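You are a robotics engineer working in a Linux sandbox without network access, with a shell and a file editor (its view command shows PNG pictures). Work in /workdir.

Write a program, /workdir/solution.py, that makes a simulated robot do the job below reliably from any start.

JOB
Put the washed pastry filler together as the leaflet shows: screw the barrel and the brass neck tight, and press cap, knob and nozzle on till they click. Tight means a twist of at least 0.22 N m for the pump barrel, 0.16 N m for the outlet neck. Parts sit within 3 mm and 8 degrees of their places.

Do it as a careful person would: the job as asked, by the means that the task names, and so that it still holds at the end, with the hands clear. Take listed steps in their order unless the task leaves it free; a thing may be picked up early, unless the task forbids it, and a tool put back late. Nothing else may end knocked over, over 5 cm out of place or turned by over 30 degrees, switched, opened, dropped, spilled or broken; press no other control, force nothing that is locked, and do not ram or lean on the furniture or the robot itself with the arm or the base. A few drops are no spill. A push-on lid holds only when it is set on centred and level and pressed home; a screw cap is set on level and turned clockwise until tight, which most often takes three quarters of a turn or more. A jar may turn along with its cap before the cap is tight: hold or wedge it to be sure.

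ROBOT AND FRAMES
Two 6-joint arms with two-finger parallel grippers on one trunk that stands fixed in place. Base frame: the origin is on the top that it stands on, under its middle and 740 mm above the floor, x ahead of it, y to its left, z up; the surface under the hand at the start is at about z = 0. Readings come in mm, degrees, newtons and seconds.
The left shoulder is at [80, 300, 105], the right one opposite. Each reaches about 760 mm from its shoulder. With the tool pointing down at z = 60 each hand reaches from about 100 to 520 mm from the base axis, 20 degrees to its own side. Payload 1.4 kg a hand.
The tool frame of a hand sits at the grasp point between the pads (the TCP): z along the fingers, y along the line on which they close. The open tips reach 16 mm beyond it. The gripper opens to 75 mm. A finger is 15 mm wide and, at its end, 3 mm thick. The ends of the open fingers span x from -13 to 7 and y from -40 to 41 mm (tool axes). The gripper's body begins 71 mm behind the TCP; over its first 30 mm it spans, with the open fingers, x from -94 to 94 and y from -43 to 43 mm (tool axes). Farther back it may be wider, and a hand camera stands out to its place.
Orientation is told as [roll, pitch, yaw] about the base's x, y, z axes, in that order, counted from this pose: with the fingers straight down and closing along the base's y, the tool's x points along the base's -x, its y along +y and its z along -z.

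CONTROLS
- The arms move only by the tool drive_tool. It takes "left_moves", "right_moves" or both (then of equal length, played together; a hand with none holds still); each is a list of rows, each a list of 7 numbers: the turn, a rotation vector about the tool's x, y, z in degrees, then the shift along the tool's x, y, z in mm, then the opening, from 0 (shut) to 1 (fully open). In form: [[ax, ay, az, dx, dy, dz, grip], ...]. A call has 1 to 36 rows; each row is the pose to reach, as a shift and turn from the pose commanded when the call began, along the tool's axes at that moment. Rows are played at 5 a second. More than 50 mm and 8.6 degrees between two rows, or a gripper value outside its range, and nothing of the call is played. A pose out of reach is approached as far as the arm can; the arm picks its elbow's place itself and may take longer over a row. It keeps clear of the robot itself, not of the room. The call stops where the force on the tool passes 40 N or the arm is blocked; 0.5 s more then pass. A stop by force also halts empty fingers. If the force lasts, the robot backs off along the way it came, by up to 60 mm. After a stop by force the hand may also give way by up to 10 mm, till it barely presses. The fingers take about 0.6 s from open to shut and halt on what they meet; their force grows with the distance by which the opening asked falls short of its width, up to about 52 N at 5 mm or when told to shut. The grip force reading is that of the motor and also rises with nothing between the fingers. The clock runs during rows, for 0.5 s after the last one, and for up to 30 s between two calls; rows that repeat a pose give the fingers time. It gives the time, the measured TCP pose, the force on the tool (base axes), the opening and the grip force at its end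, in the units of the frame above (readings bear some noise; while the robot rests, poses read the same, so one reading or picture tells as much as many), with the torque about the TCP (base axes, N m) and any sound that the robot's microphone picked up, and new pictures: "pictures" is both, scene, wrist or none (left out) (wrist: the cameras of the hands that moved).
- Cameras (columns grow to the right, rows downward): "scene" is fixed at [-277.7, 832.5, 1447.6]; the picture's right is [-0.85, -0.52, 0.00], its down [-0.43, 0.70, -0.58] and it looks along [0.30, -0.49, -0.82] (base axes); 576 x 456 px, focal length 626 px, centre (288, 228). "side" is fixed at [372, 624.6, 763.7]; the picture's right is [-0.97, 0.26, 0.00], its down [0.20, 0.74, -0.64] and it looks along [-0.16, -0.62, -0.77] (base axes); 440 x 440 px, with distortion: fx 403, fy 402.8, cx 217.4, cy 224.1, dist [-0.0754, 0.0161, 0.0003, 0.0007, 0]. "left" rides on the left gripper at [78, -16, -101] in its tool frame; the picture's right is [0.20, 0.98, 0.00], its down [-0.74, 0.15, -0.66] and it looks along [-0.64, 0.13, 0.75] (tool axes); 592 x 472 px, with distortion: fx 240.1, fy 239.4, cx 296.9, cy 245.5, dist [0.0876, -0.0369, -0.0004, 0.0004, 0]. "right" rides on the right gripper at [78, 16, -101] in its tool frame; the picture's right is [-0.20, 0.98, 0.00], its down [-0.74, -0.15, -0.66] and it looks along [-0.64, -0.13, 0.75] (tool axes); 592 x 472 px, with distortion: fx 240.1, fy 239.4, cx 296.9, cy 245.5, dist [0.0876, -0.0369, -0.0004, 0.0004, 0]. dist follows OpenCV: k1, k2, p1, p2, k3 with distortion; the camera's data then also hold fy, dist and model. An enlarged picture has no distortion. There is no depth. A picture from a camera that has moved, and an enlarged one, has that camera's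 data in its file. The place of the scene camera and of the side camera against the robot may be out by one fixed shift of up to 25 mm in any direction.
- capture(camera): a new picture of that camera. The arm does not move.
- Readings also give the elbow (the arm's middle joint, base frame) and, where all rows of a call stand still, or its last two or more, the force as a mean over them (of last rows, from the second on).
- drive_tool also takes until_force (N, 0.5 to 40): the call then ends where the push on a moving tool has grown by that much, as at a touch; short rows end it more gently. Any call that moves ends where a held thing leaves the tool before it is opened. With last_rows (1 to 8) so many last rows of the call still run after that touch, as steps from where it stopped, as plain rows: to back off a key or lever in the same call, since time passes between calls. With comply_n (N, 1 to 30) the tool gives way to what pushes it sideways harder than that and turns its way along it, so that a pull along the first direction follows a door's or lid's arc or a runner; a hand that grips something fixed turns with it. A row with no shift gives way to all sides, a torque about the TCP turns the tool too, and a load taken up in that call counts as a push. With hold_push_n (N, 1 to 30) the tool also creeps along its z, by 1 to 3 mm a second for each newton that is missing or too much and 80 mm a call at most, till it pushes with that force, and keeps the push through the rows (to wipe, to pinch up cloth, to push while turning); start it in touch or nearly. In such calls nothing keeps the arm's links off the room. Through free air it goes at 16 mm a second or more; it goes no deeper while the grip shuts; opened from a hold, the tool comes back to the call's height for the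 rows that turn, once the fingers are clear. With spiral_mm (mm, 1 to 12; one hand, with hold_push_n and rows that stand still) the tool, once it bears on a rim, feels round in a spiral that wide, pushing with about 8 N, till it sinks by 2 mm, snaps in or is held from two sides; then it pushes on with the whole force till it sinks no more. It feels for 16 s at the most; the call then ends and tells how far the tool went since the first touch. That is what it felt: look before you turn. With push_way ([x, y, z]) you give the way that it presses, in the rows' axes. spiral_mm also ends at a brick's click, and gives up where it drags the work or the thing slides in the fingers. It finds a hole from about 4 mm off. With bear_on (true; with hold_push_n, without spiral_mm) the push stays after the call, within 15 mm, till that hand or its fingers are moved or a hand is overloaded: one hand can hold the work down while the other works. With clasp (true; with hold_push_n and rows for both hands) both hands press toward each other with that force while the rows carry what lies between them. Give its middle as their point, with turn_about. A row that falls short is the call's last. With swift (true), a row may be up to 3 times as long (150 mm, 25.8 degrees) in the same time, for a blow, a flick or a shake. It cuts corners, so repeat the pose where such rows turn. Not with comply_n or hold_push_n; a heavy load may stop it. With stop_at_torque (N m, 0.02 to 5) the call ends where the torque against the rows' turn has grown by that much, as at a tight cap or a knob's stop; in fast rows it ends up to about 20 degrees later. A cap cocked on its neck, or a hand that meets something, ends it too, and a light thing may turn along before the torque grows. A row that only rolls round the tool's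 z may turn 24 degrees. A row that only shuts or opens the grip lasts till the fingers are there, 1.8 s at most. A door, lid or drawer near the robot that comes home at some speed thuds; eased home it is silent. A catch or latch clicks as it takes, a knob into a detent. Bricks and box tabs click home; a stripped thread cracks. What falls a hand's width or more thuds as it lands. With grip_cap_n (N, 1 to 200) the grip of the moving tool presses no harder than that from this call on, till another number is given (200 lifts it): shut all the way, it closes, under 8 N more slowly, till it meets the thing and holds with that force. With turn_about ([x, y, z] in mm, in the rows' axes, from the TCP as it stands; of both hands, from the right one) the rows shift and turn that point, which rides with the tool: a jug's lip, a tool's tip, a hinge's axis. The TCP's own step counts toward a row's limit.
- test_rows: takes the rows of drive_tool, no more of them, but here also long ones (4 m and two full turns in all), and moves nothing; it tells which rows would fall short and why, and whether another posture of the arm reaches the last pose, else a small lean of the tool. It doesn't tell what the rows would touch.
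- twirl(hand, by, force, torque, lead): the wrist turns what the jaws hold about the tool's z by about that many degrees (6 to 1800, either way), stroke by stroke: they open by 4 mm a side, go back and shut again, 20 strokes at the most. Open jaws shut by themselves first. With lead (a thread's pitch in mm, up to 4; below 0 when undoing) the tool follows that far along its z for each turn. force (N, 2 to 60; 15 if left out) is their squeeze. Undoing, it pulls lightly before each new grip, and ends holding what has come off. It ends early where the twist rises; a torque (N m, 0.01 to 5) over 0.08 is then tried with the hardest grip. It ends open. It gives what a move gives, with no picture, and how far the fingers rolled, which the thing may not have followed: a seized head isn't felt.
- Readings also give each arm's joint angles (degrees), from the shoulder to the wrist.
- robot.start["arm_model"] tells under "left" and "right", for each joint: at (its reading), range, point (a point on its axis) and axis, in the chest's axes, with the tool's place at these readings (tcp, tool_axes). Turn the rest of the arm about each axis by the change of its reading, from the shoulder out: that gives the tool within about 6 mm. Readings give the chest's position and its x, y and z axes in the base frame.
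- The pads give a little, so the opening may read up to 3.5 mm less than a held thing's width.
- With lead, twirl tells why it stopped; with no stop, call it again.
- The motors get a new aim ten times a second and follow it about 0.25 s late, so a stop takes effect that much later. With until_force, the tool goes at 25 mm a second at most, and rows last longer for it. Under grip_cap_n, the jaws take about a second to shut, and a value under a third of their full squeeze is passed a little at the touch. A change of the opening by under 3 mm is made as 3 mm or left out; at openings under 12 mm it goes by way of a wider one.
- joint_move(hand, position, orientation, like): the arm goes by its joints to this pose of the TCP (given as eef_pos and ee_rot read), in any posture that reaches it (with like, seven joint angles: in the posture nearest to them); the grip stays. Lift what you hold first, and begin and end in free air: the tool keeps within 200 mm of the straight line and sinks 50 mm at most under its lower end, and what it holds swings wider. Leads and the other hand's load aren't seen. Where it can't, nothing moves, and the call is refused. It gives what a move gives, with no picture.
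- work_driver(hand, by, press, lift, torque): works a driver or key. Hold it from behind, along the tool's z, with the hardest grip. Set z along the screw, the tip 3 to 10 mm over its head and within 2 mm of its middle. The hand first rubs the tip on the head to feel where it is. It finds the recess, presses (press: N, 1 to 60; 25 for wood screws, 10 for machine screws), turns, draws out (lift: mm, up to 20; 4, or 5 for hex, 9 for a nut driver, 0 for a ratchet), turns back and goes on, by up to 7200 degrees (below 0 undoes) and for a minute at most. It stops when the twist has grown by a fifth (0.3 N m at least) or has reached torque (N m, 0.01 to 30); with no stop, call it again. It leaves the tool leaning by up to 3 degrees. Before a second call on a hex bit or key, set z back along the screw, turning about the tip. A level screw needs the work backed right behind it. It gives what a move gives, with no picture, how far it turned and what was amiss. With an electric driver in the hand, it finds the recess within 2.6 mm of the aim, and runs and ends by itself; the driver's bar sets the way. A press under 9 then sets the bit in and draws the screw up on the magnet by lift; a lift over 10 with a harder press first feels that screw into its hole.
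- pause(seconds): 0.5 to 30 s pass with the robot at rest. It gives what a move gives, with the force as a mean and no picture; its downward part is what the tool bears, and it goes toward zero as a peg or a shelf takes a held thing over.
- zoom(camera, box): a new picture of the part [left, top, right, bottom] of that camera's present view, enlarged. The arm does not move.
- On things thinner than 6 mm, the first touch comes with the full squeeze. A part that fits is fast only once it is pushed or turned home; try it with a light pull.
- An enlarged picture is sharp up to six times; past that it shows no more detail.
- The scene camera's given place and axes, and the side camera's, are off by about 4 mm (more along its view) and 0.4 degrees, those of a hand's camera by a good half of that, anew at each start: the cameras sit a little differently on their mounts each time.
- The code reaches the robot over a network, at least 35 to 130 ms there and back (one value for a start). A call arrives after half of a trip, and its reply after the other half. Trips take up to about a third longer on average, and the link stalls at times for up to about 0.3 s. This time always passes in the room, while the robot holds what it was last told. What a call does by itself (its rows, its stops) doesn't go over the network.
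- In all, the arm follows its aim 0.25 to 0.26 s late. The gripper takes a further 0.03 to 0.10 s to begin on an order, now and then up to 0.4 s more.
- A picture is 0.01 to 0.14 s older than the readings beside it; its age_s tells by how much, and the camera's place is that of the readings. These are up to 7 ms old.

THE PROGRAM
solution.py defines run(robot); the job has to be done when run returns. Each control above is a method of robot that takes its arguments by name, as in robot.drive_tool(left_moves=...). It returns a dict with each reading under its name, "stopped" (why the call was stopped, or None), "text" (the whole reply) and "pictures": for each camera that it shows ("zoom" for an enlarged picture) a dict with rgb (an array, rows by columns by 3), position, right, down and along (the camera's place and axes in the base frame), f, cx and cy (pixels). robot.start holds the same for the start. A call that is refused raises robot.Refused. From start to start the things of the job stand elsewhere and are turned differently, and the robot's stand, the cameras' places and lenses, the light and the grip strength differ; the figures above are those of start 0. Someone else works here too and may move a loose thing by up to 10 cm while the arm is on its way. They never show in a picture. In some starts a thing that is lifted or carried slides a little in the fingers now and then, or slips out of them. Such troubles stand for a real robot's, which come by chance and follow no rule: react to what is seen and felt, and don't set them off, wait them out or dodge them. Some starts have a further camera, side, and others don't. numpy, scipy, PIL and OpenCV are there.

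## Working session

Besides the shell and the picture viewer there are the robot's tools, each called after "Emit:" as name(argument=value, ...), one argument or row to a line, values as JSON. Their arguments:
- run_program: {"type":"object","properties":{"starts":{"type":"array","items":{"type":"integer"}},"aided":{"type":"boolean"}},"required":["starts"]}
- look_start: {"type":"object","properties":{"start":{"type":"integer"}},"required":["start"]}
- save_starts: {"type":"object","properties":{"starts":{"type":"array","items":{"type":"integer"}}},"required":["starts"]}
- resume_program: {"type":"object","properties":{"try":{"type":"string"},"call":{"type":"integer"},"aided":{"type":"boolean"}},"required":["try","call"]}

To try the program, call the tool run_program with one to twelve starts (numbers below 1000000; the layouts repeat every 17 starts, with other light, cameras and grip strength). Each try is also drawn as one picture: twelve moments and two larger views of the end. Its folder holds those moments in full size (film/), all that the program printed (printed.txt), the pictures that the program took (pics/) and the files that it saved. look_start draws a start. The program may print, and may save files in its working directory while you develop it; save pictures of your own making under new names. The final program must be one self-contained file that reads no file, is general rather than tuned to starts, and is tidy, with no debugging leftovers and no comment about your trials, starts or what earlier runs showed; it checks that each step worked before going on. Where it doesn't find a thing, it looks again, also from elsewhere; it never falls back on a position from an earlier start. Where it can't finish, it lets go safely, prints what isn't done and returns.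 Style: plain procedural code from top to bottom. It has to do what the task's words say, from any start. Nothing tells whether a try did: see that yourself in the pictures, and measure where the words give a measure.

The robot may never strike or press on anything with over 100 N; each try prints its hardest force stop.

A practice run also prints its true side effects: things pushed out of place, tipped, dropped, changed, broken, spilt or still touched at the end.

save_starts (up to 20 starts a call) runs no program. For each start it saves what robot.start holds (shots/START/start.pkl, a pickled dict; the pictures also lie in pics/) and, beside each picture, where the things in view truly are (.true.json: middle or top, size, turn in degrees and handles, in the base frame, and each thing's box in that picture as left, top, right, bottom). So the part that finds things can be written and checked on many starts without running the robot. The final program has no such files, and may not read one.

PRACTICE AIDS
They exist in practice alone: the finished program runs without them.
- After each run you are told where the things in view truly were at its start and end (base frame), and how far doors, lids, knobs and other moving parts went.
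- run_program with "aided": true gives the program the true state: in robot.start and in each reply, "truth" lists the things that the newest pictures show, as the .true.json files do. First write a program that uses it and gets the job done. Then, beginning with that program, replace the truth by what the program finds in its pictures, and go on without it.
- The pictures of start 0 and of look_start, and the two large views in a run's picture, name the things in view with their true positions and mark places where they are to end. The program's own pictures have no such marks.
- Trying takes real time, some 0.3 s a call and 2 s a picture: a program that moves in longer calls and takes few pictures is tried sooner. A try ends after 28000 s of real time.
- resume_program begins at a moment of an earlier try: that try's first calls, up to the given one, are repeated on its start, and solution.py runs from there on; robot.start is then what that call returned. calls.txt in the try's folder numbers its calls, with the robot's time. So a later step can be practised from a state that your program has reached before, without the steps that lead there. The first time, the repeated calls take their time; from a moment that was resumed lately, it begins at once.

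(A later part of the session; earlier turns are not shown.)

```bash
cd /workdir; cat src/d_see.py
```

```text
# ---------------------------------------------------------------- seeing

FINGER = [(x, y, z) for z, back, thick in ((16, -4.4, 2.8), (-12, -29, 7.4)) for x in (back, 7) for y in (0, thick)]
ROOT = [(x, y, z) for z, back, thick in ((-12, -29, 7.4), (-50, -73, 24), (-60, -98, 24)) for x in (back, 7) for y in (0, thick)]
FINGERS = [shape(solids=[np.multiply(FINGER, (1, side, 1))]) for side in (1, -1)]
ROOTS = [shape(solids=[np.multiply(ROOT, (1, side, 1))]) for side in (1, -1)]
PALM = shape(solids=[[(x, y, z) for x in (-100, 14) for y in (-64, 64) for z in (-54, -140)]])
# The middle and the spread of log(red / green) and log(blue / green), and the range of the brightness.
COLOURS = {'grey': ((0, -0.02), (0.18, 0.27), (-20, 200)), 'steel': ((0, -0.02), (0.18, 0.27), (-20, 200)),
           'white': ((0.02, -0.06), (0.15, 0.22), (33, 200)),
           'black': ((0.02, -0.04), (0.18, 0.24), (-20, 54)), 'blue': ((-0.38, 0.34), (0.22, 0.22), (-20, 200)),
           'red': ((1.15, -0.2), (0.55, 0.5), (-20, 200)), 'green': ((-0.7, -0.65), (0.65, 0.55), (-20, 200)),
           'yellow': ((0.3, -1.6), (0.35, 0.95), (-20, 200))}
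BOARD_BLUE = (-0.34, 0.31)
# A standing barrel mirrors the ground, so that only its upper part shows the colour of steel.
BARREL_TOP = turned([(0, 45), (20.1, 45), (20.1, 75), (0, 75)])


def picture(w, arm, box=None):
    """A picture from the arm's camera: the whole view, or a box of it enlarged."""
    reply = w.robot.capture(camera=arm.name) if box is None else w.robot.zoom(camera=arm.name, box=[int(v) for v in box])
    shot = reply['pictures'][arm.name if box is None else 'zoom']
    keep_state(w, arm, shot)  #DEV
    rgb = cv2.GaussianBlur(shot['rgb'].astype(np.float32) / 255, (0, 0), 0.7)
    levels = np.log(rgb + 0.02)
    chroma = levels[..., ::2] - levels[..., 1:2]
    off_blue = chroma[::4, ::4].reshape(-1, 2) - BOARD_BLUE
    board = length(off_blue) < 0.25
    if board.mean() > 0.03:
        arm.cast = np.median(off_blue[board], 0).astype(np.float32)
    return Bag(arm=arm, q=arm.q, gap=arm.gap, lens=lens_of(shot), pose=camera_pose(w, arm), lab=cv2.cvtColor(rgb, cv2.COLOR_RGB2Lab),
               rgb8=(rgb * 255).round().astype(np.uint8),  #DEV
               chroma=(chroma - arm.cast).astype(np.float16), colour=None)


def project(lens, points):
    """Pixels of points in the camera's frame, and which of them are in the picture."""
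    flat = points[..., :2] / np.maximum(points[..., 2:], 1)
    square = np.minimum((flat ** 2).sum(-1, keepdims=True), 2.6)
    pixels = lens.centre + lens.focal * flat * (1 + square * (lens.bend[0] + square * lens.bend[1]))
    return pixels, (points[..., 2] > 20) & (pixels > 3).all(-1) & (pixels < lens.size - 3).all(-1)


def sample(image, pixels):
    flat = (pixels - 0.5).astype(np.float32).reshape(-1, 2)
    flat = np.resize(flat, (len(flat) // 1000 + 1, 1000, 2))
    out = cv2.remap(image, flat, None, cv2.INTER_LINEAR, borderMode=cv2.BORDER_REPLICATE)
    return out.reshape(-1, *image.shape[2:])[:pixels.size // 2].reshape(pixels.shape[:-1] + image.shape[2:])


def tint(pic, colour):
    """How well each pixel has the colour, from 0 to 1."""
    if pic.colour != colour:
        middle, spread, (dark, bright) = map(np.float32, COLOURS[colour])
        off = np.minimum(length((np.maximum(pic.chroma, -1.6) - middle) / spread), 3)
        light = pic.lab[..., 0]
        pic.colour = colour
        pic.tint = np.clip((light - dark) / 12, 0, 1) * np.clip((bright - light) / 12, 0, 1) / (1 + off ** 12)
    return pic.tint


def hand_shapes(tool, gap):
    sides = [tool @ shift(0, side * gap / 2, 0) for side in (1, -1)]
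    return [*zip(FINGERS, sides), *zip(ROOTS, sides), (PALM, tool)]


def in_front(blockers, points):
    """Which points, in the camera's frame, are hidden by the blockers."""
    hit = np.zeros(len(points), bool)
    for body, T in blockers:
        middle = carry(T, body.middle)
        near = ~hit & (length(np.cross(unit(points), middle)) < body.size) & (length(points) > length(middle) - body.size)
        if near.any():
            back = inverse(T)
            hit[near] = hidden_by(body, carry(back, points[near]), back[:3, 3])
    return hit


def visible_edges(pic, body, T, blockers):
    """The edge points of a shape in a picture, and how a small step of the shape moves them outward."""
    eye = inverse(T)[:3, 3]
    scale = pic.lens.focal[0] / length(eye - body.middle)
    step = max(4 / scale, min(body.size / 25, 5))
    points, tangents, outward, contour = edges_of(body, eye, step)
    pixels, ok = project(pic.lens, carry(T, points))
    ok[ok] = ~in_front(blockers, carry(T, points[ok] + 0.5 * outward[ok]))
    points, pixels = points[ok], pixels[ok]
    slopes = np.stack([project(pic.lens, carry(T, points + 0.01 * axis))[0] - pixels for axis in np.eye(3)], -1) * 100
    normals = unit(np.einsum('nij,nj->ni', slopes, tangents[ok]))[:, ::-1] * [-1, 1]
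    pull = np.einsum('ni,nij->nj', normals, slopes)
    sign = np.where((pull * outward[ok]).sum(1) < 0, -1, 1)[:, None]
    return Bag(pixels=pixels, normals=normals * sign, weight=np.where(contour[ok], 1, 0.4), contour=contour[ok], scale=scale,
               share=min(1, ok.sum() / min(len(ok), 500 / step)),
               slope=np.c_[pull, np.cross(points, pull) * np.pi / 180] * sign)


def edge_marks(pic, edges, reach, colour):
    """Offsets and strengths of the clearest edges along each normal that have the colour on their inner side."""
    offsets = np.arange(-reach - 3, reach + 4.0)
    spots = edges.pixels[:, None] + offsets[:, None] * edges.normals[:, None]
    aside = 1.5 * edges.normals[:, None, ::-1] * [-1, 1]
    values = (sample(pic.lab, spots - aside) + sample(pic.lab, spots) + sample(pic.lab, spots + aside)) / 3
    change = length(values[:, 3:-1] - values[:, 1:-3])
    a, b, c = change[:, :-2], change[:, 1:-1], change[:, 2:]
    strength = np.where((b >= a) & (b > c), b * b / (b * b + (9 if colour in ('blue', 'steel') else 25)), 0)
    strength *= np.maximum(0.25 + 0.75 * sample(tint(pic, colour), spots[:, :-6] + 0.5 * edges.normals[:, None]), 0.7 * (colour == 'steel'))
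    places = offsets[3:-3] + 0.5 * (a - c) / np.minimum(a - 2 * b + c, -1e-6)
    best = np.argsort(-strength, axis=1)[:, :3 + reach // 10]
    return np.take_along_axis(places, best, 1), np.take_along_axis(strength, best, 1)


def fit(pic, body, colour, T, doubt, blockers, start=None):
    """Lays the edges of a shape that is expected at T, with the covariance doubt, on those of the picture.

    Returns the step from T, the information that the picture gives on it, and how well the edges agree."""
    step, firmness, rng = np.zeros(6) if start is None else unscrew(inverse(T) @ start), np.linalg.inv(doubt), np.random.default_rng(0)
    for stage in range(start is not None, 3):
        edges = visible_edges(pic, body, T @ screw(step), blockers)
        if len(edges.pixels) < 12:
            return None
        J, fine = edges.slope, max(0.6, body.blur * edges.scale)
        spread = np.percentile(np.sqrt(((J @ doubt) * J).sum(1)), 85) if stage == 0 else 2.5 * fine / stage
        places, strength = edge_marks(pic, edges, int(np.clip(2.8 * spread + 2 * fine, 4, 70)), colour)
        tries = np.zeros((1, 6))
        if spread > 3 * fine:
            tries = np.r_[tries, rng.multivariate_normal(np.zeros(6), doubt, int(min(60, 4 * spread / fine)))]
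        for blur in np.geomspace(max(fine, 0.45 * spread), fine, 12 if len(tries) > 1 else 5):
            misses = places - (tries @ J.T)[..., None]
            likely = strength * np.exp(-0.5 * (misses / blur) ** 2)
            share = likely / (likely.sum(-1, keepdims=True) + 0.25) * edges.weight[:, None] / (6 * blur * blur)
            information = (J.T * share.sum(-1)[:, None]) @ J
            tries = np.linalg.solve(information + firmness, ((share * places).sum(-1) @ J - firmness @ step)[..., None])[..., 0]
        agree = (strength * np.exp(-0.5 * ((places - (tries @ J.T)[..., None]) / (1.5 * fine)) ** 2)).max(-1) @ edges.weight
        best = np.argmax(agree - (((tries + step) @ firmness) * (tries + step)).sum(1))
        step = step + tries[best]
        if len(tries) == 1 and np.abs(J @ tries[0]).max() < 2 * fine:
            break
    return Bag(step=step, information=information[best], match=agree[best] / edges.weight.sum(), share=edges.share,
               surprise=step @ firmness @ step)


def tool_slopes(w, arm, camera=False):
    """How the tool or the camera moves, in the world, with each unknown of its arm."""
    foot = foot_pose(w, arm)
    frames = chain(arm.q + joint_errors(w, arm, arm.q))
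    joints = np.array([sign * adjoint(foot @ frame)[:, 3 + axis] for frame, (axis, sign) in zip(frames, JOINT_AXES)]).T
    return np.c_[joints, adjoint(foot), camera * adjoint(camera_pose(w, arm)), joints * weight_torques(arm.q), joints, joints]


def place_of(w, thing):
    """The pose of a thing in the world. Its own T is told from the hand that holds it, or from the base once it is fitted."""
    return tool_pose(w, thing.holder) @ thing.T if thing.holder else w.base.T @ thing.T if thing.fitted else thing.T


def middle_of(w, thing):
    return carry(place_of(w, thing), thing.body.middle)


def spread_about(frame, spread):
    """Covariance of a pose that is unsure by so much along and about the axes of a frame on it."""
    return adjoint(frame) @ np.diag(np.square(np.array(spread, float))) @ adjoint(frame).T


def about_middle(body, spread):
    return spread_about(pose(at=body.middle), spread)


def put(w, thing, T, spread, holder=None, fitted=False):
    """Believes a thing to be at T, apart from all that was known before."""
    thing.T, thing.holder, thing.fitted = T, holder, fitted
    w.P[thing.slots] = w.P[:, thing.slots] = 0
    unsettle(w, thing, spread)


def unsettle(w, thing, spread):
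    """Adds doubt to a thing's pose: along its own axes, or along the tool's at the pads if it is held."""
    frame = inverse(thing.T) @ shift(0, 0, 8) if thing.holder else pose(at=thing.body.middle)
    w.P[np.ix_(thing.slots, thing.slots)] += spread_about(frame, spread)


def blockers_of(w, pic, thing):
    """What may hide a thing: shapes and their poses in the camera's frame."""
    back = inverse(pic.pose)
    out = hand_shapes(inverse(pic.arm.mount @ screw(w.x[pic.arm.slots][MOUNT])), pic.gap)
    other = w.arms[HANDS[pic.arm.name == 'left']]
    if pic.q is pic.arm.q:
        out += hand_shapes(back @ tool_pose(w, other), other.gap)
    return out + [(t.body, back @ place_of(w, t)) for t in w.things.values() if t is not thing and t.T is not None]


def expect(w, pic, thing, alone):
    """The pose of a thing in the camera's frame, how it hangs on the unknowns, and its covariance."""
    A = np.zeros((6, len(w.x)))
    A[:, thing.slots] = np.eye(6)
    T = place_of(w, thing)
    if not alone:
        pic.pose = camera_pose(w, pic.arm)
        A[:, pic.arm.slots] -= adjoint(inverse(T)) @ tool_slopes(w, pic.arm, camera=True)
        if thing.holder:
            A[:, thing.holder.slots] += adjoint(inverse(T)) @ tool_slopes(w, thing.holder)
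        if thing.fitted:
            A[:, w.base.slots] += adjoint(inverse(thing.T))
    return inverse(pic.pose) @ T, A, A @ w.P @ A.T + about_middle(thing.body, [1.2 if alone else 0.2] * 3 + [12 / thing.body.size] * 3)


def learn(w, A, doubt, found):
    """Kalman update of the arms' errors and the things' poses from one fit."""
    link = w.P @ A.T
    w.x += link @ np.linalg.solve(doubt, found.step)
    w.P -= link @ np.linalg.solve(np.eye(6) + found.information @ doubt, found.information) @ link.T
    w.P = (w.P + w.P.T) / 2
    for thing in w.things.values():
        if thing.T is not None:
            thing.T = thing.T @ screw(w.x[thing.slots])
        w.x[thing.slots] = 0


def follow(w, pic, thing, alone=False, least=0.36, start=None):
    """Fits one thing in a picture and, if it agrees, learns from it: about the thing alone, or about the arms as well."""
    T, A, doubt = expect(w, pic, thing, alone)
    found = fit(pic, thing.body, thing.colour, T, doubt, blockers_of(w, pic, thing), start)
    if found:
        found.good = found.match > least and found.surprise < 40 and found.share > 0.35
        if found.good:
            learn(w, A, doubt, found)
            pic.pose = pic.pose if alone else camera_pose(w, pic.arm)
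    return found


def follow_fingers(w, pic):
    """Learns how the camera sits on the hand from the fingers in its picture."""
    for side in (0, 1):
        hand = blockers_of(w, pic, None)[:5]
        body, T = hand.pop(side)
        A = np.zeros((6, len(w.x)))
        A[:, pic.arm.slots[MOUNT]] = -adjoint(inverse(T))
        doubt = A @ w.P @ A.T + about_middle(body, [0.2] * 3 + [0.5] * 3)
        found = fit(pic, body, 'black', T, doubt, hand)
        if found and found.match > 0.4:
            learn(w, A, doubt, found)


# ---------------------------------------------------------------- finding

def ground_at(w, xy):
    """Height of the table, or of the board or base that stands on it."""
    heights = np.array([0, 12, 14, 50.0])
    points = np.c_[np.tile(xy[:2], (4, 1)), heights - 1]
    inside = [(carry(inverse(t.T), points) @ solid.planes[:, :3].T + solid.planes[:, 3]).max(1) < 0
              for t in map(w.things.get, FIXTURES[:3]) if t.T is not None for solid in t.body.solids]
    return (heights * np.any(inside, 0)).max()


def at_rest(w, body, rot, xy):
    """The pose of a shape that is turned by rot and rests on the ground with its middle at xy."""
    T = rot @ pose(at=-body.middle)
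    return shift(xy[0], xy[1], ground_at(w, xy) - carry(T, body.cloud)[:, 2].min()) @ T


def propped(w, body, T):
    """The pose of a shape that leans on the edge of what it partly covers at T, in a list; an empty one if it covers no edge."""
    middle = carry(T, body.middle)
    feet = carry(T, body.skin[::3]) - middle
    ground = np.array([ground_at(w, middle + foot) for foot in feet])
    a, b, level = np.linalg.lstsq(np.c_[feet[:, :2], np.ones(len(feet))], ground, rcond=None)[0]
    lean = pose(at=middle + (level - ground_at(w, middle)) * UP) @ screw([0, 0, 2, *np.degrees(np.arctan([1.3 * b, -1.3 * a])), 0])
    return [lean @ pose(at=-middle) @ T] * bool(np.ptp(ground))


def upside_down(body, T):
    return T @ pose(at=body.middle) @ turn(1, 180) @ pose(at=-body.middle)


def colour_map(w, pic, thing, points, unknown=0.3):
    """How well the picture shows the thing's colour at these points of the world."""
    local = carry(inverse(pic.pose), points.reshape(-1, 3))
    pixels, ok = project(pic.lens, local)
    values = np.full(len(local), unknown, np.float32)
    values[ok] = sample(tint(pic, thing.colour), pixels[ok])
    ok &= values > 0.3
    grounds = [SHAPES[name] for name in FIXTURES[thing.colour in ('grey', 'steel', 'white'):3]]
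    blockers = [(body, T) for body, T in blockers_of(w, pic, thing) if not any(body is ground for ground in grounds)]
    values[np.nonzero(ok)[0][in_front(blockers, 3 * local[ok])]] = unknown
    return values.reshape(points.shape[:-1])


def stencil(pic, body, T, points):
    """Weights over a grid of points: the mean inside the shape's silhouette less the mean round it."""
    if body is SHAPES['barrel'] and abs(T[2, 2]) > 0.9:
        body, T = BARREL_TOP, T if T[2, 2] > 0 else upside_down(body, T)
    back = inverse(T)
    eye = carry(back, pic.pose[:3, 3])
    inside = hidden_by(body, 2 * carry(back, points.reshape(-1, 3)) - eye, eye).reshape(points.shape[:-1]).astype(np.float32)
    round_it = cv2.dilate(inside, np.ones((5, 5))) - inside
    return inside / max(inside.sum(), 1) - round_it / max(round_it.sum(), 1)


def grid_round(xy, level, cell, count):
    steps = np.arange(-count, count + 1) * cell
    return np.stack(np.broadcast_arrays(xy[0] + steps[:, None], xy[1] + steps, level), -1)


def best_views(w, pics, point, count):
    """The pictures that show a point largest, with nothing known in front of it."""
    pics = sorted(pics, key=lambda pic: length(pic.pose[:3, 3] - point) ** 2 / pic.lens.focal[0] / max(pic.pose[2, 3] - point[2], 1))
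    local = [carry(inverse(pic.pose), [point]) for pic in pics]
    return list(islice((pic for pic, at in zip(pics, local) if project(pic.lens, at)[1][0] and not in_front(blockers_of(w, pic, None)[:5], at)[0]), count))


def seeds(w, thing, pics, centre, radius):
    """Patches of the thing's colour and about its size on which the pictures agree, clearest first."""
    body, out = thing.body, []
    cell = max(3.5, body.size / 12)
    blur = max(min(body.high[0], 0.4 * body.size) * 0.6, 4.5) / cell
    for level in {'barrel': (25, 81), 'hopper': (40, 90), 'ball': (12, 27)}.get(thing.kind, [20]):
        points = grid_round(centre, level, cell, int(radius / cell))
        maps = np.array([colour_map(w, pic, thing, points, np.nan) for pic in pics])
        values = np.nansum(maps, 0) / (np.isfinite(maps).sum(0) + 0.6)
        blob = cv2.GaussianBlur(values, (0, 0), blur) - cv2.GaussianBlur(values, (0, 0), 3 * blur)
        peaks = (blob > 0.08) & (blob == cv2.dilate(blob, np.ones((int(5 * blur) | 1,) * 2)))
        free = [distance_to(t.body, carry(inverse(place_of(w, t)), points[peaks])) > (30 if t.name == 'stand' else 3)
                for t in w.things.values() if t.T is not None and t.name not in FIXTURES[:3]]
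        if thing.name not in FIXTURES:
            free.append((np.abs(carry(inverse(w.base.T), points[peaks])[:, :2] - (0, -45)) < (510, 290)).all(1))
        out += list(zip(blob[peaks] * np.all(free, 0), points[peaks]))
    return [at for score, at in sorted(out, key=lambda seed: -seed[0]) if score]


def guesses(w, thing, pics, centre, radius):
    """Resting poses whose silhouettes cover patches of the thing's colour, best first."""
    body, cell, out = thing.body, thing.body.size / 9, []
    rests = [turn(2, yaw) @ turn(1, tilt) for tilt in LOOKS[thing.kind][1]
             for yaw in (range(0, 360, 15 if body.size > 55 else 30) if tilt % 180 or body.solids else [0])]
    for at in seeds(w, thing, pics, centre, radius)[:min(30, 6 + 150 // len(rests) + 12 * (thing.kind == 'barrel'))]:
        window = grid_round(at, at[2], cell, 22)
        views = [(pic, colour_map(w, pic, thing, window)) for pic in best_views(w, pics, at, 3)]
        for rot in rests if views else ():
            T = at_rest(w, body, rot, at)
            scores = sum(cv2.matchTemplate(values, stencil(pic, body, T, window[8:-8, 8:-8]), cv2.TM_CCORR) for pic, values in views)
            best = np.unravel_index(scores.argmax(), scores.shape)
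            out.append((scores[best] / (len(views) + 0.2), at_rest(w, body, rot, at[:2] + (np.array(best) - 8) * cell)))
    return sorted(out, key=lambda guess: -guess[0])


def agreement(w, thing, pics):
    """Fits the thing in the pictures. Says how well edges and colour agree there, from 0 to about 1."""
    body, marks, trust = thing.body, [], 0.75 if thing.colour == 'steel' else 0.5
    for pic in pics:
        found = follow(w, pic, thing, alone=True, least=0.25)
        if found and found.share > 0.35:
            at = middle_of(w, thing)
            window = grid_round(at, at[2], body.size / 9, 14)
            cover = (colour_map(w, pic, thing, window) * stencil(pic, body, place_of(w, thing), window)).sum()
            marks.append((found.share, (trust * found.match + (1 - trust) * cover) * (1 if found.surprise < 40 else 0.5)))
    return sum(share * mark for share, mark in marks) / (sum(share for share, _ in marks) + 0.15)


def best_of(w, thing, poses, pics, spread, least):
    """Fits the thing from each of the poses and believes the best. Returns how well it was seen, or 0 and forgets it."""
    best = (least, None)
    for T in poses:
        views = pics if thing.name in FIXTURES else best_views(w, pics, carry(T, thing.body.middle), 4)
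        put(w, thing, T, spread)
        agreement(w, thing, views)
        put(w, thing, thing.T, np.divide(spread, 3))
        best = max(best, (agreement(w, thing, views), thing.T), key=lambda pair: pair[0])
    put(w, thing, best[1], np.divide(spread, 2.5))
    return 0 if best[1] is None else best[0]


def find(w, thing, pics, centre, radius, least=0.35):
    """Looks for a thing within a square of the table."""
    put(w, thing, None, [0] * 6)
    body, poses = thing.body, []
    for score, T in guesses(w, thing, pics, centre, radius):
        alike = [other for other in poses if length(carry(T, body.middle) - carry(other, body.middle)) < body.size / 2]
        same = [other for other in alike if angle_between(T[:3, :3].T, other[:3, :3].T).max() < 20]
        if score > 0.15 and len(poses) < 10 and len(alike) < 5 and not same:
            poses.append(T)
    if thing.name in FIXTURES:
        return best_of(w, thing, poses, pics, [10, 10, 8, 3, 3, 6], least)
    if thing.kind == 'barrel' and radius > 100 and w.things['pump board'].T is not None:
        poses.append(w.things['pump board'].T @ shift(*BARREL_HOLDER, 12.5))
    poses += [leaning for T in poses[:3] for leaning in propped(w, body, T) if thing.kind != 'ball']
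    return best_of(w, thing, poses, pics, [4, 4, 5, 11, 11, 25], least)


def ribs(w, pics, thing):
    """How much more ribbed the upper half of the barrel looks than its lower half."""
    total = 0
    for pic in pics:
        T = inverse(pic.pose) @ thing.T
        eye = inverse(T)[:3, 3]
        a, z = np.meshgrid(np.arctan2(eye[1], eye[0]) + np.radians(np.arange(-50, 51, 2)), np.r_[20:33:2, 43:56:2])
        pixels, ok = project(pic.lens, carry(T, np.stack([20 * np.cos(a), 20 * np.sin(a), z], -1).reshape(-1, 3)))
        light = sample(pic.lab, pixels)[:, 0].reshape(a.shape)
        rough = np.median(np.abs(2 * light[:, 3:-3] - light[:, :-6] - light[:, 6:]), 1)
        total += ok.all() * np.log((np.median(rough[7:]) + 0.5) / (np.median(rough[:7]) + 0.5))
    return total
```

```bash
cd /workdir; cat src/e_room.py src/f_move.py src/g_survey.py
```

```text
# ---------------------------------------------------------------- keeping clear

def finger_balls():
    out = []
    for z in (14.5, 10, 5, -1, -7, -14, -23, -34, -48):
        r = np.interp(-z, (-16, 12, 50), (3, 7, 23)) / 2
        back = np.interp(-z, (-16, 12, 32, 48), (-5, -30, -55, -98))
        out += [(x, r, z, r) for x in np.linspace(7 - r, back + r, 4 if z > -20 else 5)]
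    return np.array(out)


FINGER_BALLS = finger_balls()
PALM_BALLS = np.array([(x, y, -72, 16) for x in (-5, -25, -45, -65, -83) for y in (-32, -11, 11, 32)]
                      + [(-44, 0, -100, 33), (-44, 0, -130, 33), (-82, 0, -92, 19), (0, 0, -112, 16), (25, 0, -112, 18), (50, 0, -112, 22)])
LINK_BALLS = ((1, (0, 0, 90), 45), (1, (0, 0, 180), 45), (2, (0, 0, 0), 50), (2, (70, 0, 55), 40), (2, (160, 0, 60), 35),
              (3, (0, 0, 0), 45), (3, (50, 0, -60), 42), (4, (0, 0, 0), 40))
PARK = {name: np.array([side * 60, -25, 95, 70, 0, 0.0]) for name, side in zip(HANDS, (1, -1))}


def hand_balls(arm, gap):
    """Centres and radii of balls that fill the gripper, in the tool's frame, for one opening or for many."""
    balls = np.r_[FINGER_BALLS, FINGER_BALLS * [1, -1, 1, 1], PALM_BALLS, [[84, arm.mount[1, 3], -106, 25]]]
    sides = np.r_[np.repeat([0.5, -0.5], len(FINGER_BALLS)), np.zeros(len(PALM_BALLS) + 1)]
    return balls + np.multiply.outer(gap, np.outer(sides, [0, 1, 0, 0]))


def link_balls(w, arm, q):
    frames = chain(q + joint_errors(w, arm, q))
    foot = foot_pose(w, arm)
    centres = np.concatenate([carry(foot @ frames[link], [at]) for link, at, _ in LINK_BALLS], -2)
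    return foot @ frames[-1], centres, np.array([ball[2] for ball in LINK_BALLS], float)


def room_round(w, centres, radii):
    """For each set of balls, the smallest gap to the table and to the things on it."""
    gaps = centres[..., 2] - radii
    for thing in w.things.values():
        if thing.T is not None and not thing.holder:
            T = place_of(w, thing)
            near = np.nonzero(centres[..., 2] - radii < carry(T, thing.body.skin)[:, 2].max() + 40)
            points = carry(inverse(T), centres[near])
            close = ((points > thing.body.low - 40 - radii[near[1], None]) & (points < thing.body.high + 40 + radii[near[1], None])).all(1)
            near = near[0][close], near[1][close]
            gaps[near] = np.minimum(gaps[near], distance_to(thing.body, points[close]) - radii[near[1]])
    return gaps


def clearance(w, arm, q, gap=None):
    """For each posture, the smallest gap between the arm and everything else, 40 at the most.

    With no opening given, it is for the hand as it is, with what it holds and the other arm where it stands."""
    T, links, link_radii = link_balls(w, arm, q)
    balls = hand_balls(arm, arm.gap if gap is None else gap)
    if gap is None and arm.load:
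        points = carry(arm.load.T, arm.load.body.skin)
        balls = np.r_[balls, np.c_[points, np.zeros(len(points))]]
    centres = np.concatenate([carry(T, balls[..., :3]), links], 1)
    radii = np.r_[balls.reshape(-1, *balls.shape[-2:])[0, :, 3], link_radii]
    gaps = room_round(w, centres, radii).min(1)
    if gap is None:
        other = w.arms[HANDS[arm.name == 'left']]
        tool, places, sizes = link_balls(w, other, other.q)
        for centre, size in (*zip(places, sizes + 10), (carry(tool, [-20, 0, -60]), 125)):
            gaps = np.minimum(gaps, (length(centres[:, ::-1][:, ::2] - centre) - radii[::-1][::2]).min(1) - size)
    return np.minimum(gaps, 40)


def route(w, arm, goal, margin):
    """Postures that lead to the goal through free air, or None. The margin shrinks toward ends that have less."""
    ends = np.array([arm.q, goal])
    tools = link_balls(w, arm, ends)[0]
    lifts = [[0, -8, 0, 0, 0, 0], [0, -18, 0, 0, 0, 0], [0, -8, -14, 14, 0, 0], [0, -32, 8, 0, 0, 0], [0, -20, -20, 20, 0, 0]]
    strays = np.random.default_rng(0).normal([0, -12, 0, 0, 0, 0], [20, 14, 18, 25, 25, 25], (30, 6))
    nodes = np.r_[np.clip(ends[:, None] + np.r_[lifts, strays], LOW + 3, HIGH - 3).reshape(-1, 6),
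                  [[q[0], -15, 85, 70, 0, q[5]] for q in ends],
                  *[joints_for(w, arm, shift(0, 0, up) @ tools @ shift(0, 0, -back)) for up, back in ((40, 0), (100, 0), (20, 50))]]
    limit = np.minimum(clearance(w, arm, ends) - 1.5, margin)

    def free(qs):
        away = length(link_balls(w, arm, qs)[0][:, None, :3, 3] - tools[:, :3, 3])
        return clearance(w, arm, qs) > np.minimum((limit + 0.2 * away).min(1), margin)

    nodes = nodes[joint_room(nodes) > 0]
    nodes = np.r_[ends, nodes[free(nodes)]]
    costs, passed = length((nodes[:, None] - nodes) * [1.5, 1.5, 1, 0.7, 0.5, 0.3]) + 3, set()
    for _ in range(250):
        onward, path = dijkstra(costs, indices=1, return_predecessors=True)[1], [0]
        while path[-1] > 1 or len(path) == 1:
            path.append(onward[path[-1]])
        if path[-1] < 0:
            break
        for a, b in zip(path, path[1:]):
            if (a, b) not in passed and not free(np.array(waypoints(nodes[a], [nodes[b]], 12, 5))).all():
                costs[[a, b]] += 2
                costs[:, [a, b]] += 2
                costs[a, b] = costs[b, a] = np.inf
                break
            passed.add((a, b))
        else:
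            return list(nodes[path[1:]])
    return None


def views_of(w, arm, target, distance, slant=12, floor=0, avoid=()):
    """Postures from which the camera sees the target well, best first; avoid lists directions that were tried."""
    bearing, lean, roll, far, aim = np.random.default_rng(0).uniform([0, 0, 0, -0.25, 14], [360, 70, 360, 0.7, 32], (14000, 5)).T
    cameras = shift(*target) @ turn(2, bearing) @ turn(1, lean) @ shift(0, 0, distance * np.exp(far)) @ turn(0, 180) @ turn(2, roll) @ turn(0, -aim)
    tools = cameras @ inverse(arm.mount)
    q = joints_for(w, arm, tools)
    cost = np.abs(lean - slant) + 70 * np.abs(far) + 0.5 * np.abs(aim - 25) + 0.12 * length(q - arm.q) + 0.15 * np.abs(q[:, 4])
    for way in avoid:
        cost += 1.5 * np.maximum(35 - angle_between(cameras[:, :3, 3] - target, way), 0)
    best = np.nonzero(joint_room(q) > 3)[0]
    balls = hand_balls(arm, 75)
    best = best[(carry(tools[best], balls[:, :3])[..., 2] - balls[:, 3]).min(1, initial=999) > floor]
    for thing in w.things.values():
        if thing.T is not None and not thing.holder and length(middle_of(w, thing) - target) > 15:
            back = inverse(place_of(w, thing))
            cost[best] += 60 * hidden_by(thing.body, carry(back, cameras[best, :3, 3]), carry(back, target + 3 * UP))
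    for batch in np.array_split(best[np.argsort(cost[best])][:600], 10):
        yield from q[batch[clearance(w, arm, q[batch]) > 22]] if len(batch) else ()


# ---------------------------------------------------------------- moving

class Slipped(Exception):
    """The held part has left the fingers."""


def holds(arm, width):
    return max(width - 6, 0.4 * width) < arm.gap < width + 3


def waypoints(start, goals, step=40, swing=8):
    """The joint angles of the rows that lead through the goals."""
    out = []
    for goal in goals:
        n = 1
        while True:
            qs = start + (goal - start) * np.linspace(0, 1, n + 1)[:, None]
            T = chain(qs)[-1]
            moves = inverse(T[:-1]) @ T[1:]
            angles = np.degrees(np.arccos(np.clip((np.trace(moves, axis1=1, axis2=2) - 2) / 2, -1, 1)))
            excess = max(length(moves[:, :3, 3]).max() / step, angles.max() / swing)
            if excess <= 1:
                break
            n = int(n * excess) + 1
        out += list(qs[1:])
        start = goal
    return out


def drive(w, arm, goals, grip=None, rest=1, step=40, **options):
    """Leads the joints through the goals. Their aim runs a little ahead, to make up for friction. Returns the last reply."""
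    arm.grip = arm.grip if grip is None else float(np.clip(grip / 75, 0, 1))
    before, aims, passed = arm.aim - arm.lead, [arm.aim], [arm.q, *goals[:-1]]
    for goal in goals:
        arm.lead = np.clip(arm.lead + 0.3 * (goal - before), np.minimum(arm.lead, -0.55 * LAG), np.maximum(arm.lead, 0.55 * LAG))
        aims.append(goal + arm.lead)
        before = goal
    path = waypoints(arm.aim, aims[1:], step) + aims[-1:] * rest
    for i in range(0, len(path), 36):
        rows = [[*np.roll(unscrew(inverse(chain(arm.aim)[-1]) @ T), 3).tolist(), arm.grip] for T in chain(np.array(path[i:i + 36]))[-1]]
        reply = read(w, w.robot.drive_tool(**{arm.name + '_moves': rows}, **options))
        arm.aim = arm.q + arm.lead if reply['stopped'] else path[i:i + 36][-1]
        if reply['stopped']:
            break
    for move in np.diff([*passed, arm.q], axis=0):
        arm.way = np.clip(arm.way + move / 0.14, -1, 1)
    if arm.load and not arm.gap > 0.4 * arm.width:
        put(w, arm.load, at_rest(w, arm.load.body, np.eye(4), middle_of(w, arm.load)), [0] * 6)
        arm.load = None
        raise Slipped
    return reply


def in_reach(postures):
    """The postures up to the first one that the arm can't take."""
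    return list(takewhile(lambda q: joint_room(q) > -1.5, postures))


def settle(arm, gain=0.65):
    """In free air, learns how far the joints trail their aim."""
    lag = arm.aim - arm.q
    excess = lag - np.clip(lag, -1.3 * LAG, 1.3 * LAG)
    arm.aim, arm.lead = arm.aim - excess, arm.lead + gain * (lag - excess - arm.lead)


def aim_pose(w, arm):
    """Where the tool would be if nothing held it up."""
    return tool_pose(w, arm, arm.aim - arm.lead)


def slide(w, arm, T, step=10, **options):
    """Moves the tool in a straight line to T, as far as the arm reaches."""
    here = aim_pose(w, arm)
    move = unscrew(inverse(here) @ T)
    count = int(max(length(move[:3]) / step, length(move[3:]) / 5)) + 1
    q = joints_for(w, arm, np.array([here @ screw(move * (i + 1) / count) for i in range(count)]))
    return drive(w, arm, in_reach(q), **options)


def miss(w, arm, T):
    """How far the tool is from T, along the world's axes."""
    return tool_pose(w, arm)[:3, 3] - T[:3, 3]


def reach(w, arm, T, within=0.9, tries=4, **options):
    """Slides the tool to T through free air and makes good what it falls short. Says whether it got there."""
    for _ in range(tries):
        if slide(w, arm, T, **options)['stopped'] or length(miss(w, arm, T)) > 10:
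            return False
        settle(arm)
        log('   reach', miss(w, arm, T))  #DEV
        if length(miss(w, arm, T) * [1, 1, 0.6]) < within:
            break
    return length(miss(w, arm, T)) < 2 + within


def travel(w, arm, goal, **options):
    """Takes the arm to a posture through free air. Says whether it got there."""
    way = route(w, arm, goal, 20) or route(w, arm, goal, 6) if joint_room(goal) > -1.5 else None
    if way is None:
        log('no route', arm.q, goal)  #DEV
        return False
    stopped = drive(w, arm, way, **options)['stopped']
    settle(arm, 1)
    return not stopped and length(arm.q - goal) < 8


def take_turn(w, arm):
    """Parks the other arm, so that this one has the table to itself."""
    other = w.arms[HANDS[arm.name == 'left']]
    if length(other.q - PARK[other.name]) > 10 and not travel(w, other, PARK[other.name]):
        drive(w, other, [other.q - [0, 20, 0, 0, 0, 0], PARK[other.name]])


def go_and_see(w, arm, target, distance, **wishes):
    """Takes the arm's camera to a view of the target. Says whether it got there."""
    return any(travel(w, arm, q) for q in islice(views_of(w, arm, target, distance, **wishes), 6))


def zoom_box(w, arm, target, half):
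    """The box of the camera's view that shows so many mm round the target."""
    at = carry(inverse(camera_pose(w, arm)), target)
    size = np.clip(half * arm.lens.focal[1] / at[2] * 2 / arm.lens.size[1], 0.2, 0.99) * arm.lens.size
    corner = np.clip(project(arm.lens, at)[0] - size / 2, 0, arm.lens.size - size)
    return np.r_[corner, corner + size]


# ---------------------------------------------------------------- looking round

def nearest_arm(w, point):
    return min(w.arms.values(), key=lambda arm: length(arm.foot[:2, 3] - point[:2]))


def look(w, arm, target, half):
    """An enlarged picture of the target, by which the arm takes its bearings on the base and the boards."""
    pic = picture(w, arm, zoom_box(w, arm, target, half))
    marks = [t for t in w.things.values() if t.T is not None and (t.name in FIXTURES[:3] or t.fitted)]
    pic.marks = [t.name for t in marks if getattr(follow(w, pic, t), 'good', False)]
    return pic


def flat(T):
    return shift(T[0, 3], T[1, 3], 0) @ turn(2, np.degrees(np.arctan2(T[1, 0], T[0, 0])))


def first_glance(w):
    """Rough poses of the base and of both boards, from pictures taken high over the table."""
    pics = []
    for arm, side in zip(w.arms.values(), (1, -1)):
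        drive(w, arm, [arm.q - [0, 15, 0, 0, 0, 0]])
        for swing, gap in ((-45, 24), (-10, 50), (25, 75)):
            drive(w, arm, [np.array([side * swing, -22, 102, 85, 0, 0.0])], grip=gap)
            pics.append(picture(w, arm))
            follow_fingers(w, picture(w, arm, [198, 140, 395, 297]))
        drive(w, arm, [PARK[arm.name]])
    boards = []
    for score, T in guesses(w, w.things['pump board'], pics, (350, 0), 700):
        if score > 0.3 and all(length(T[:3, 3] - other[:3, 3]) > 220 for other in boards):
            boards.append(T)
    centre = np.mean([T[:2, 3] for T in boards[:2]], 0) if len(boards) > 1 else (350, 0)
    return [T for _, T in guesses(w, w.base, pics, centre, 160 if len(boards) > 1 else 600)[:1]], boards[:2]


def pin_down(w, arm, names, near):
    """Tells which of the fixtures stands near a point, and sets the arm's bearings by it."""
    tried = []
    for _ in range(3):
        if go_and_see(w, arm, near, 320, floor=150, avoid=tried):
            pic = picture(w, arm, zoom_box(w, arm, near, 190))
            tried.append(pic.pose[:3, 3] - near)
            seen = []
            for thing in map(w.things.get, names):
                kept = thing.T, w.P.copy()
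                seen.append((find(w, thing, [pic], near, 140), thing.T, thing))
                thing.T, w.P = kept
            log('pin', arm.name, [(t.name, round(s, 2)) for s, _, t in seen])  #DEV
            score, T, thing = max(seen, key=lambda item: item[0])
            if score:
                if thing.T is None:
                    put(w, thing, flat(T), [30, 30, 0.1, 0.05, 0.05, 8])
                if getattr(follow(w, pic, thing, least=0.3, start=inverse(pic.pose) @ T), 'good', False):
                    return True
    return False


def find_fixtures(w):
    """Finds the base, the boards and the leaflet that stands behind the base. Says whether the base was found."""
    bases, boards = first_glance(w)
    if not bases:
        return False
    leaflet = w.things['leaflet']

    def behind(T):
        return flat(T) @ turn(2, 180 * (T[:2, 1] @ T[:2, 3] < 0)) @ shift(0, 255, 0)

    put(w, leaflet, behind(bases[0]), [0] * 6)
    for arm in sorted(w.arms.values(), key=lambda arm: length(arm.foot[:3, 3] - bases[0][:3, 3])):
        take_turn(w, arm)
        if not pin_down(w, arm, ['base'], bases[0][:3, 3] + 30 * UP):
            return False
        put(w, leaflet, behind(w.base.T), [30, 12, 0.1, 0.05, 0.05, 2])
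        for T in boards:
            if nearest_arm(w, T[:3, 3] - bases[0][:3, 3]) is arm:
                pin_down(w, arm, [name for name in FIXTURES[1:3] if w.things[name].T is None], T[:3, 3])
    return True


def sweep(w, spots, times, most):
    """Pictures that show each of the spots so many times, taken by the nearer arm."""
    pics = []
    spots = spots[room_round(w, spots[:, None] + 8 * UP, np.zeros(1))[:, 0] > 0]
    need = np.full(len(spots), float(times))
    near = np.exp(-(length(spots[:, None] - spots) / 130) ** 2)
    mine = {name: np.array([nearest_arm(w, spot).name == name for spot in spots]) for name in HANDS}
    for arm in w.arms.values():
        for _ in range(most):
            wish = near @ (need * mine[arm.name]) ** 2
            if wish.max() < 2.5:
                break
            take_turn(w, arm)
            target = spots[wish.argmax()]
            if go_and_see(w, arm, target, 320, floor=150, avoid=[pic.pose[:3, 3] - target for pic in pics[-2:]]):
                pic = look(w, arm, target, 190)
                local = carry(inverse(pic.pose), spots)
                need -= project(pic.lens, local)[1] & ~in_front(blockers_of(w, pic, None), local) & (length(local) < 550)
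                pic.from_base = inverse(w.base.T) @ pic.pose
                pics += [pic] * bool(pic.marks)
            need = np.maximum(need - 0.4 * near[wish.argmax()], 0)
    for pic in pics:
        pic.pose = w.base.T @ pic.from_base
    return pics


def table_spots(w):
    return carry(w.base.T, np.stack(np.meshgrid(np.arange(-450, 451, 50), np.arange(-200, 201, 50), 20), -1).reshape(-1, 3))


def survey(w):
    """Finds the loose parts round the base and the boards."""
    pics = sweep(w, table_spots(w), 3, 8)
    dump(w, pics)  #DEV
    leaflet, guess = w.things['leaflet'], w.things['leaflet'].T
    if not best_of(w, leaflet, [guess @ shift(x, 0, 0) for x in (0, -45, 45, -90, 90)], pics, [18, 12, 0.1, 0.05, 0.05, 2], 0.3):
        put(w, leaflet, guess, [0] * 6)
    for name in NAMES[len(FIXTURES):]:
        score = find(w, w.things[name], pics, w.base.T[:2, 3], 600, 0.3)
        log(name, score, true_error(w, w.things[name]))  #DEV
```

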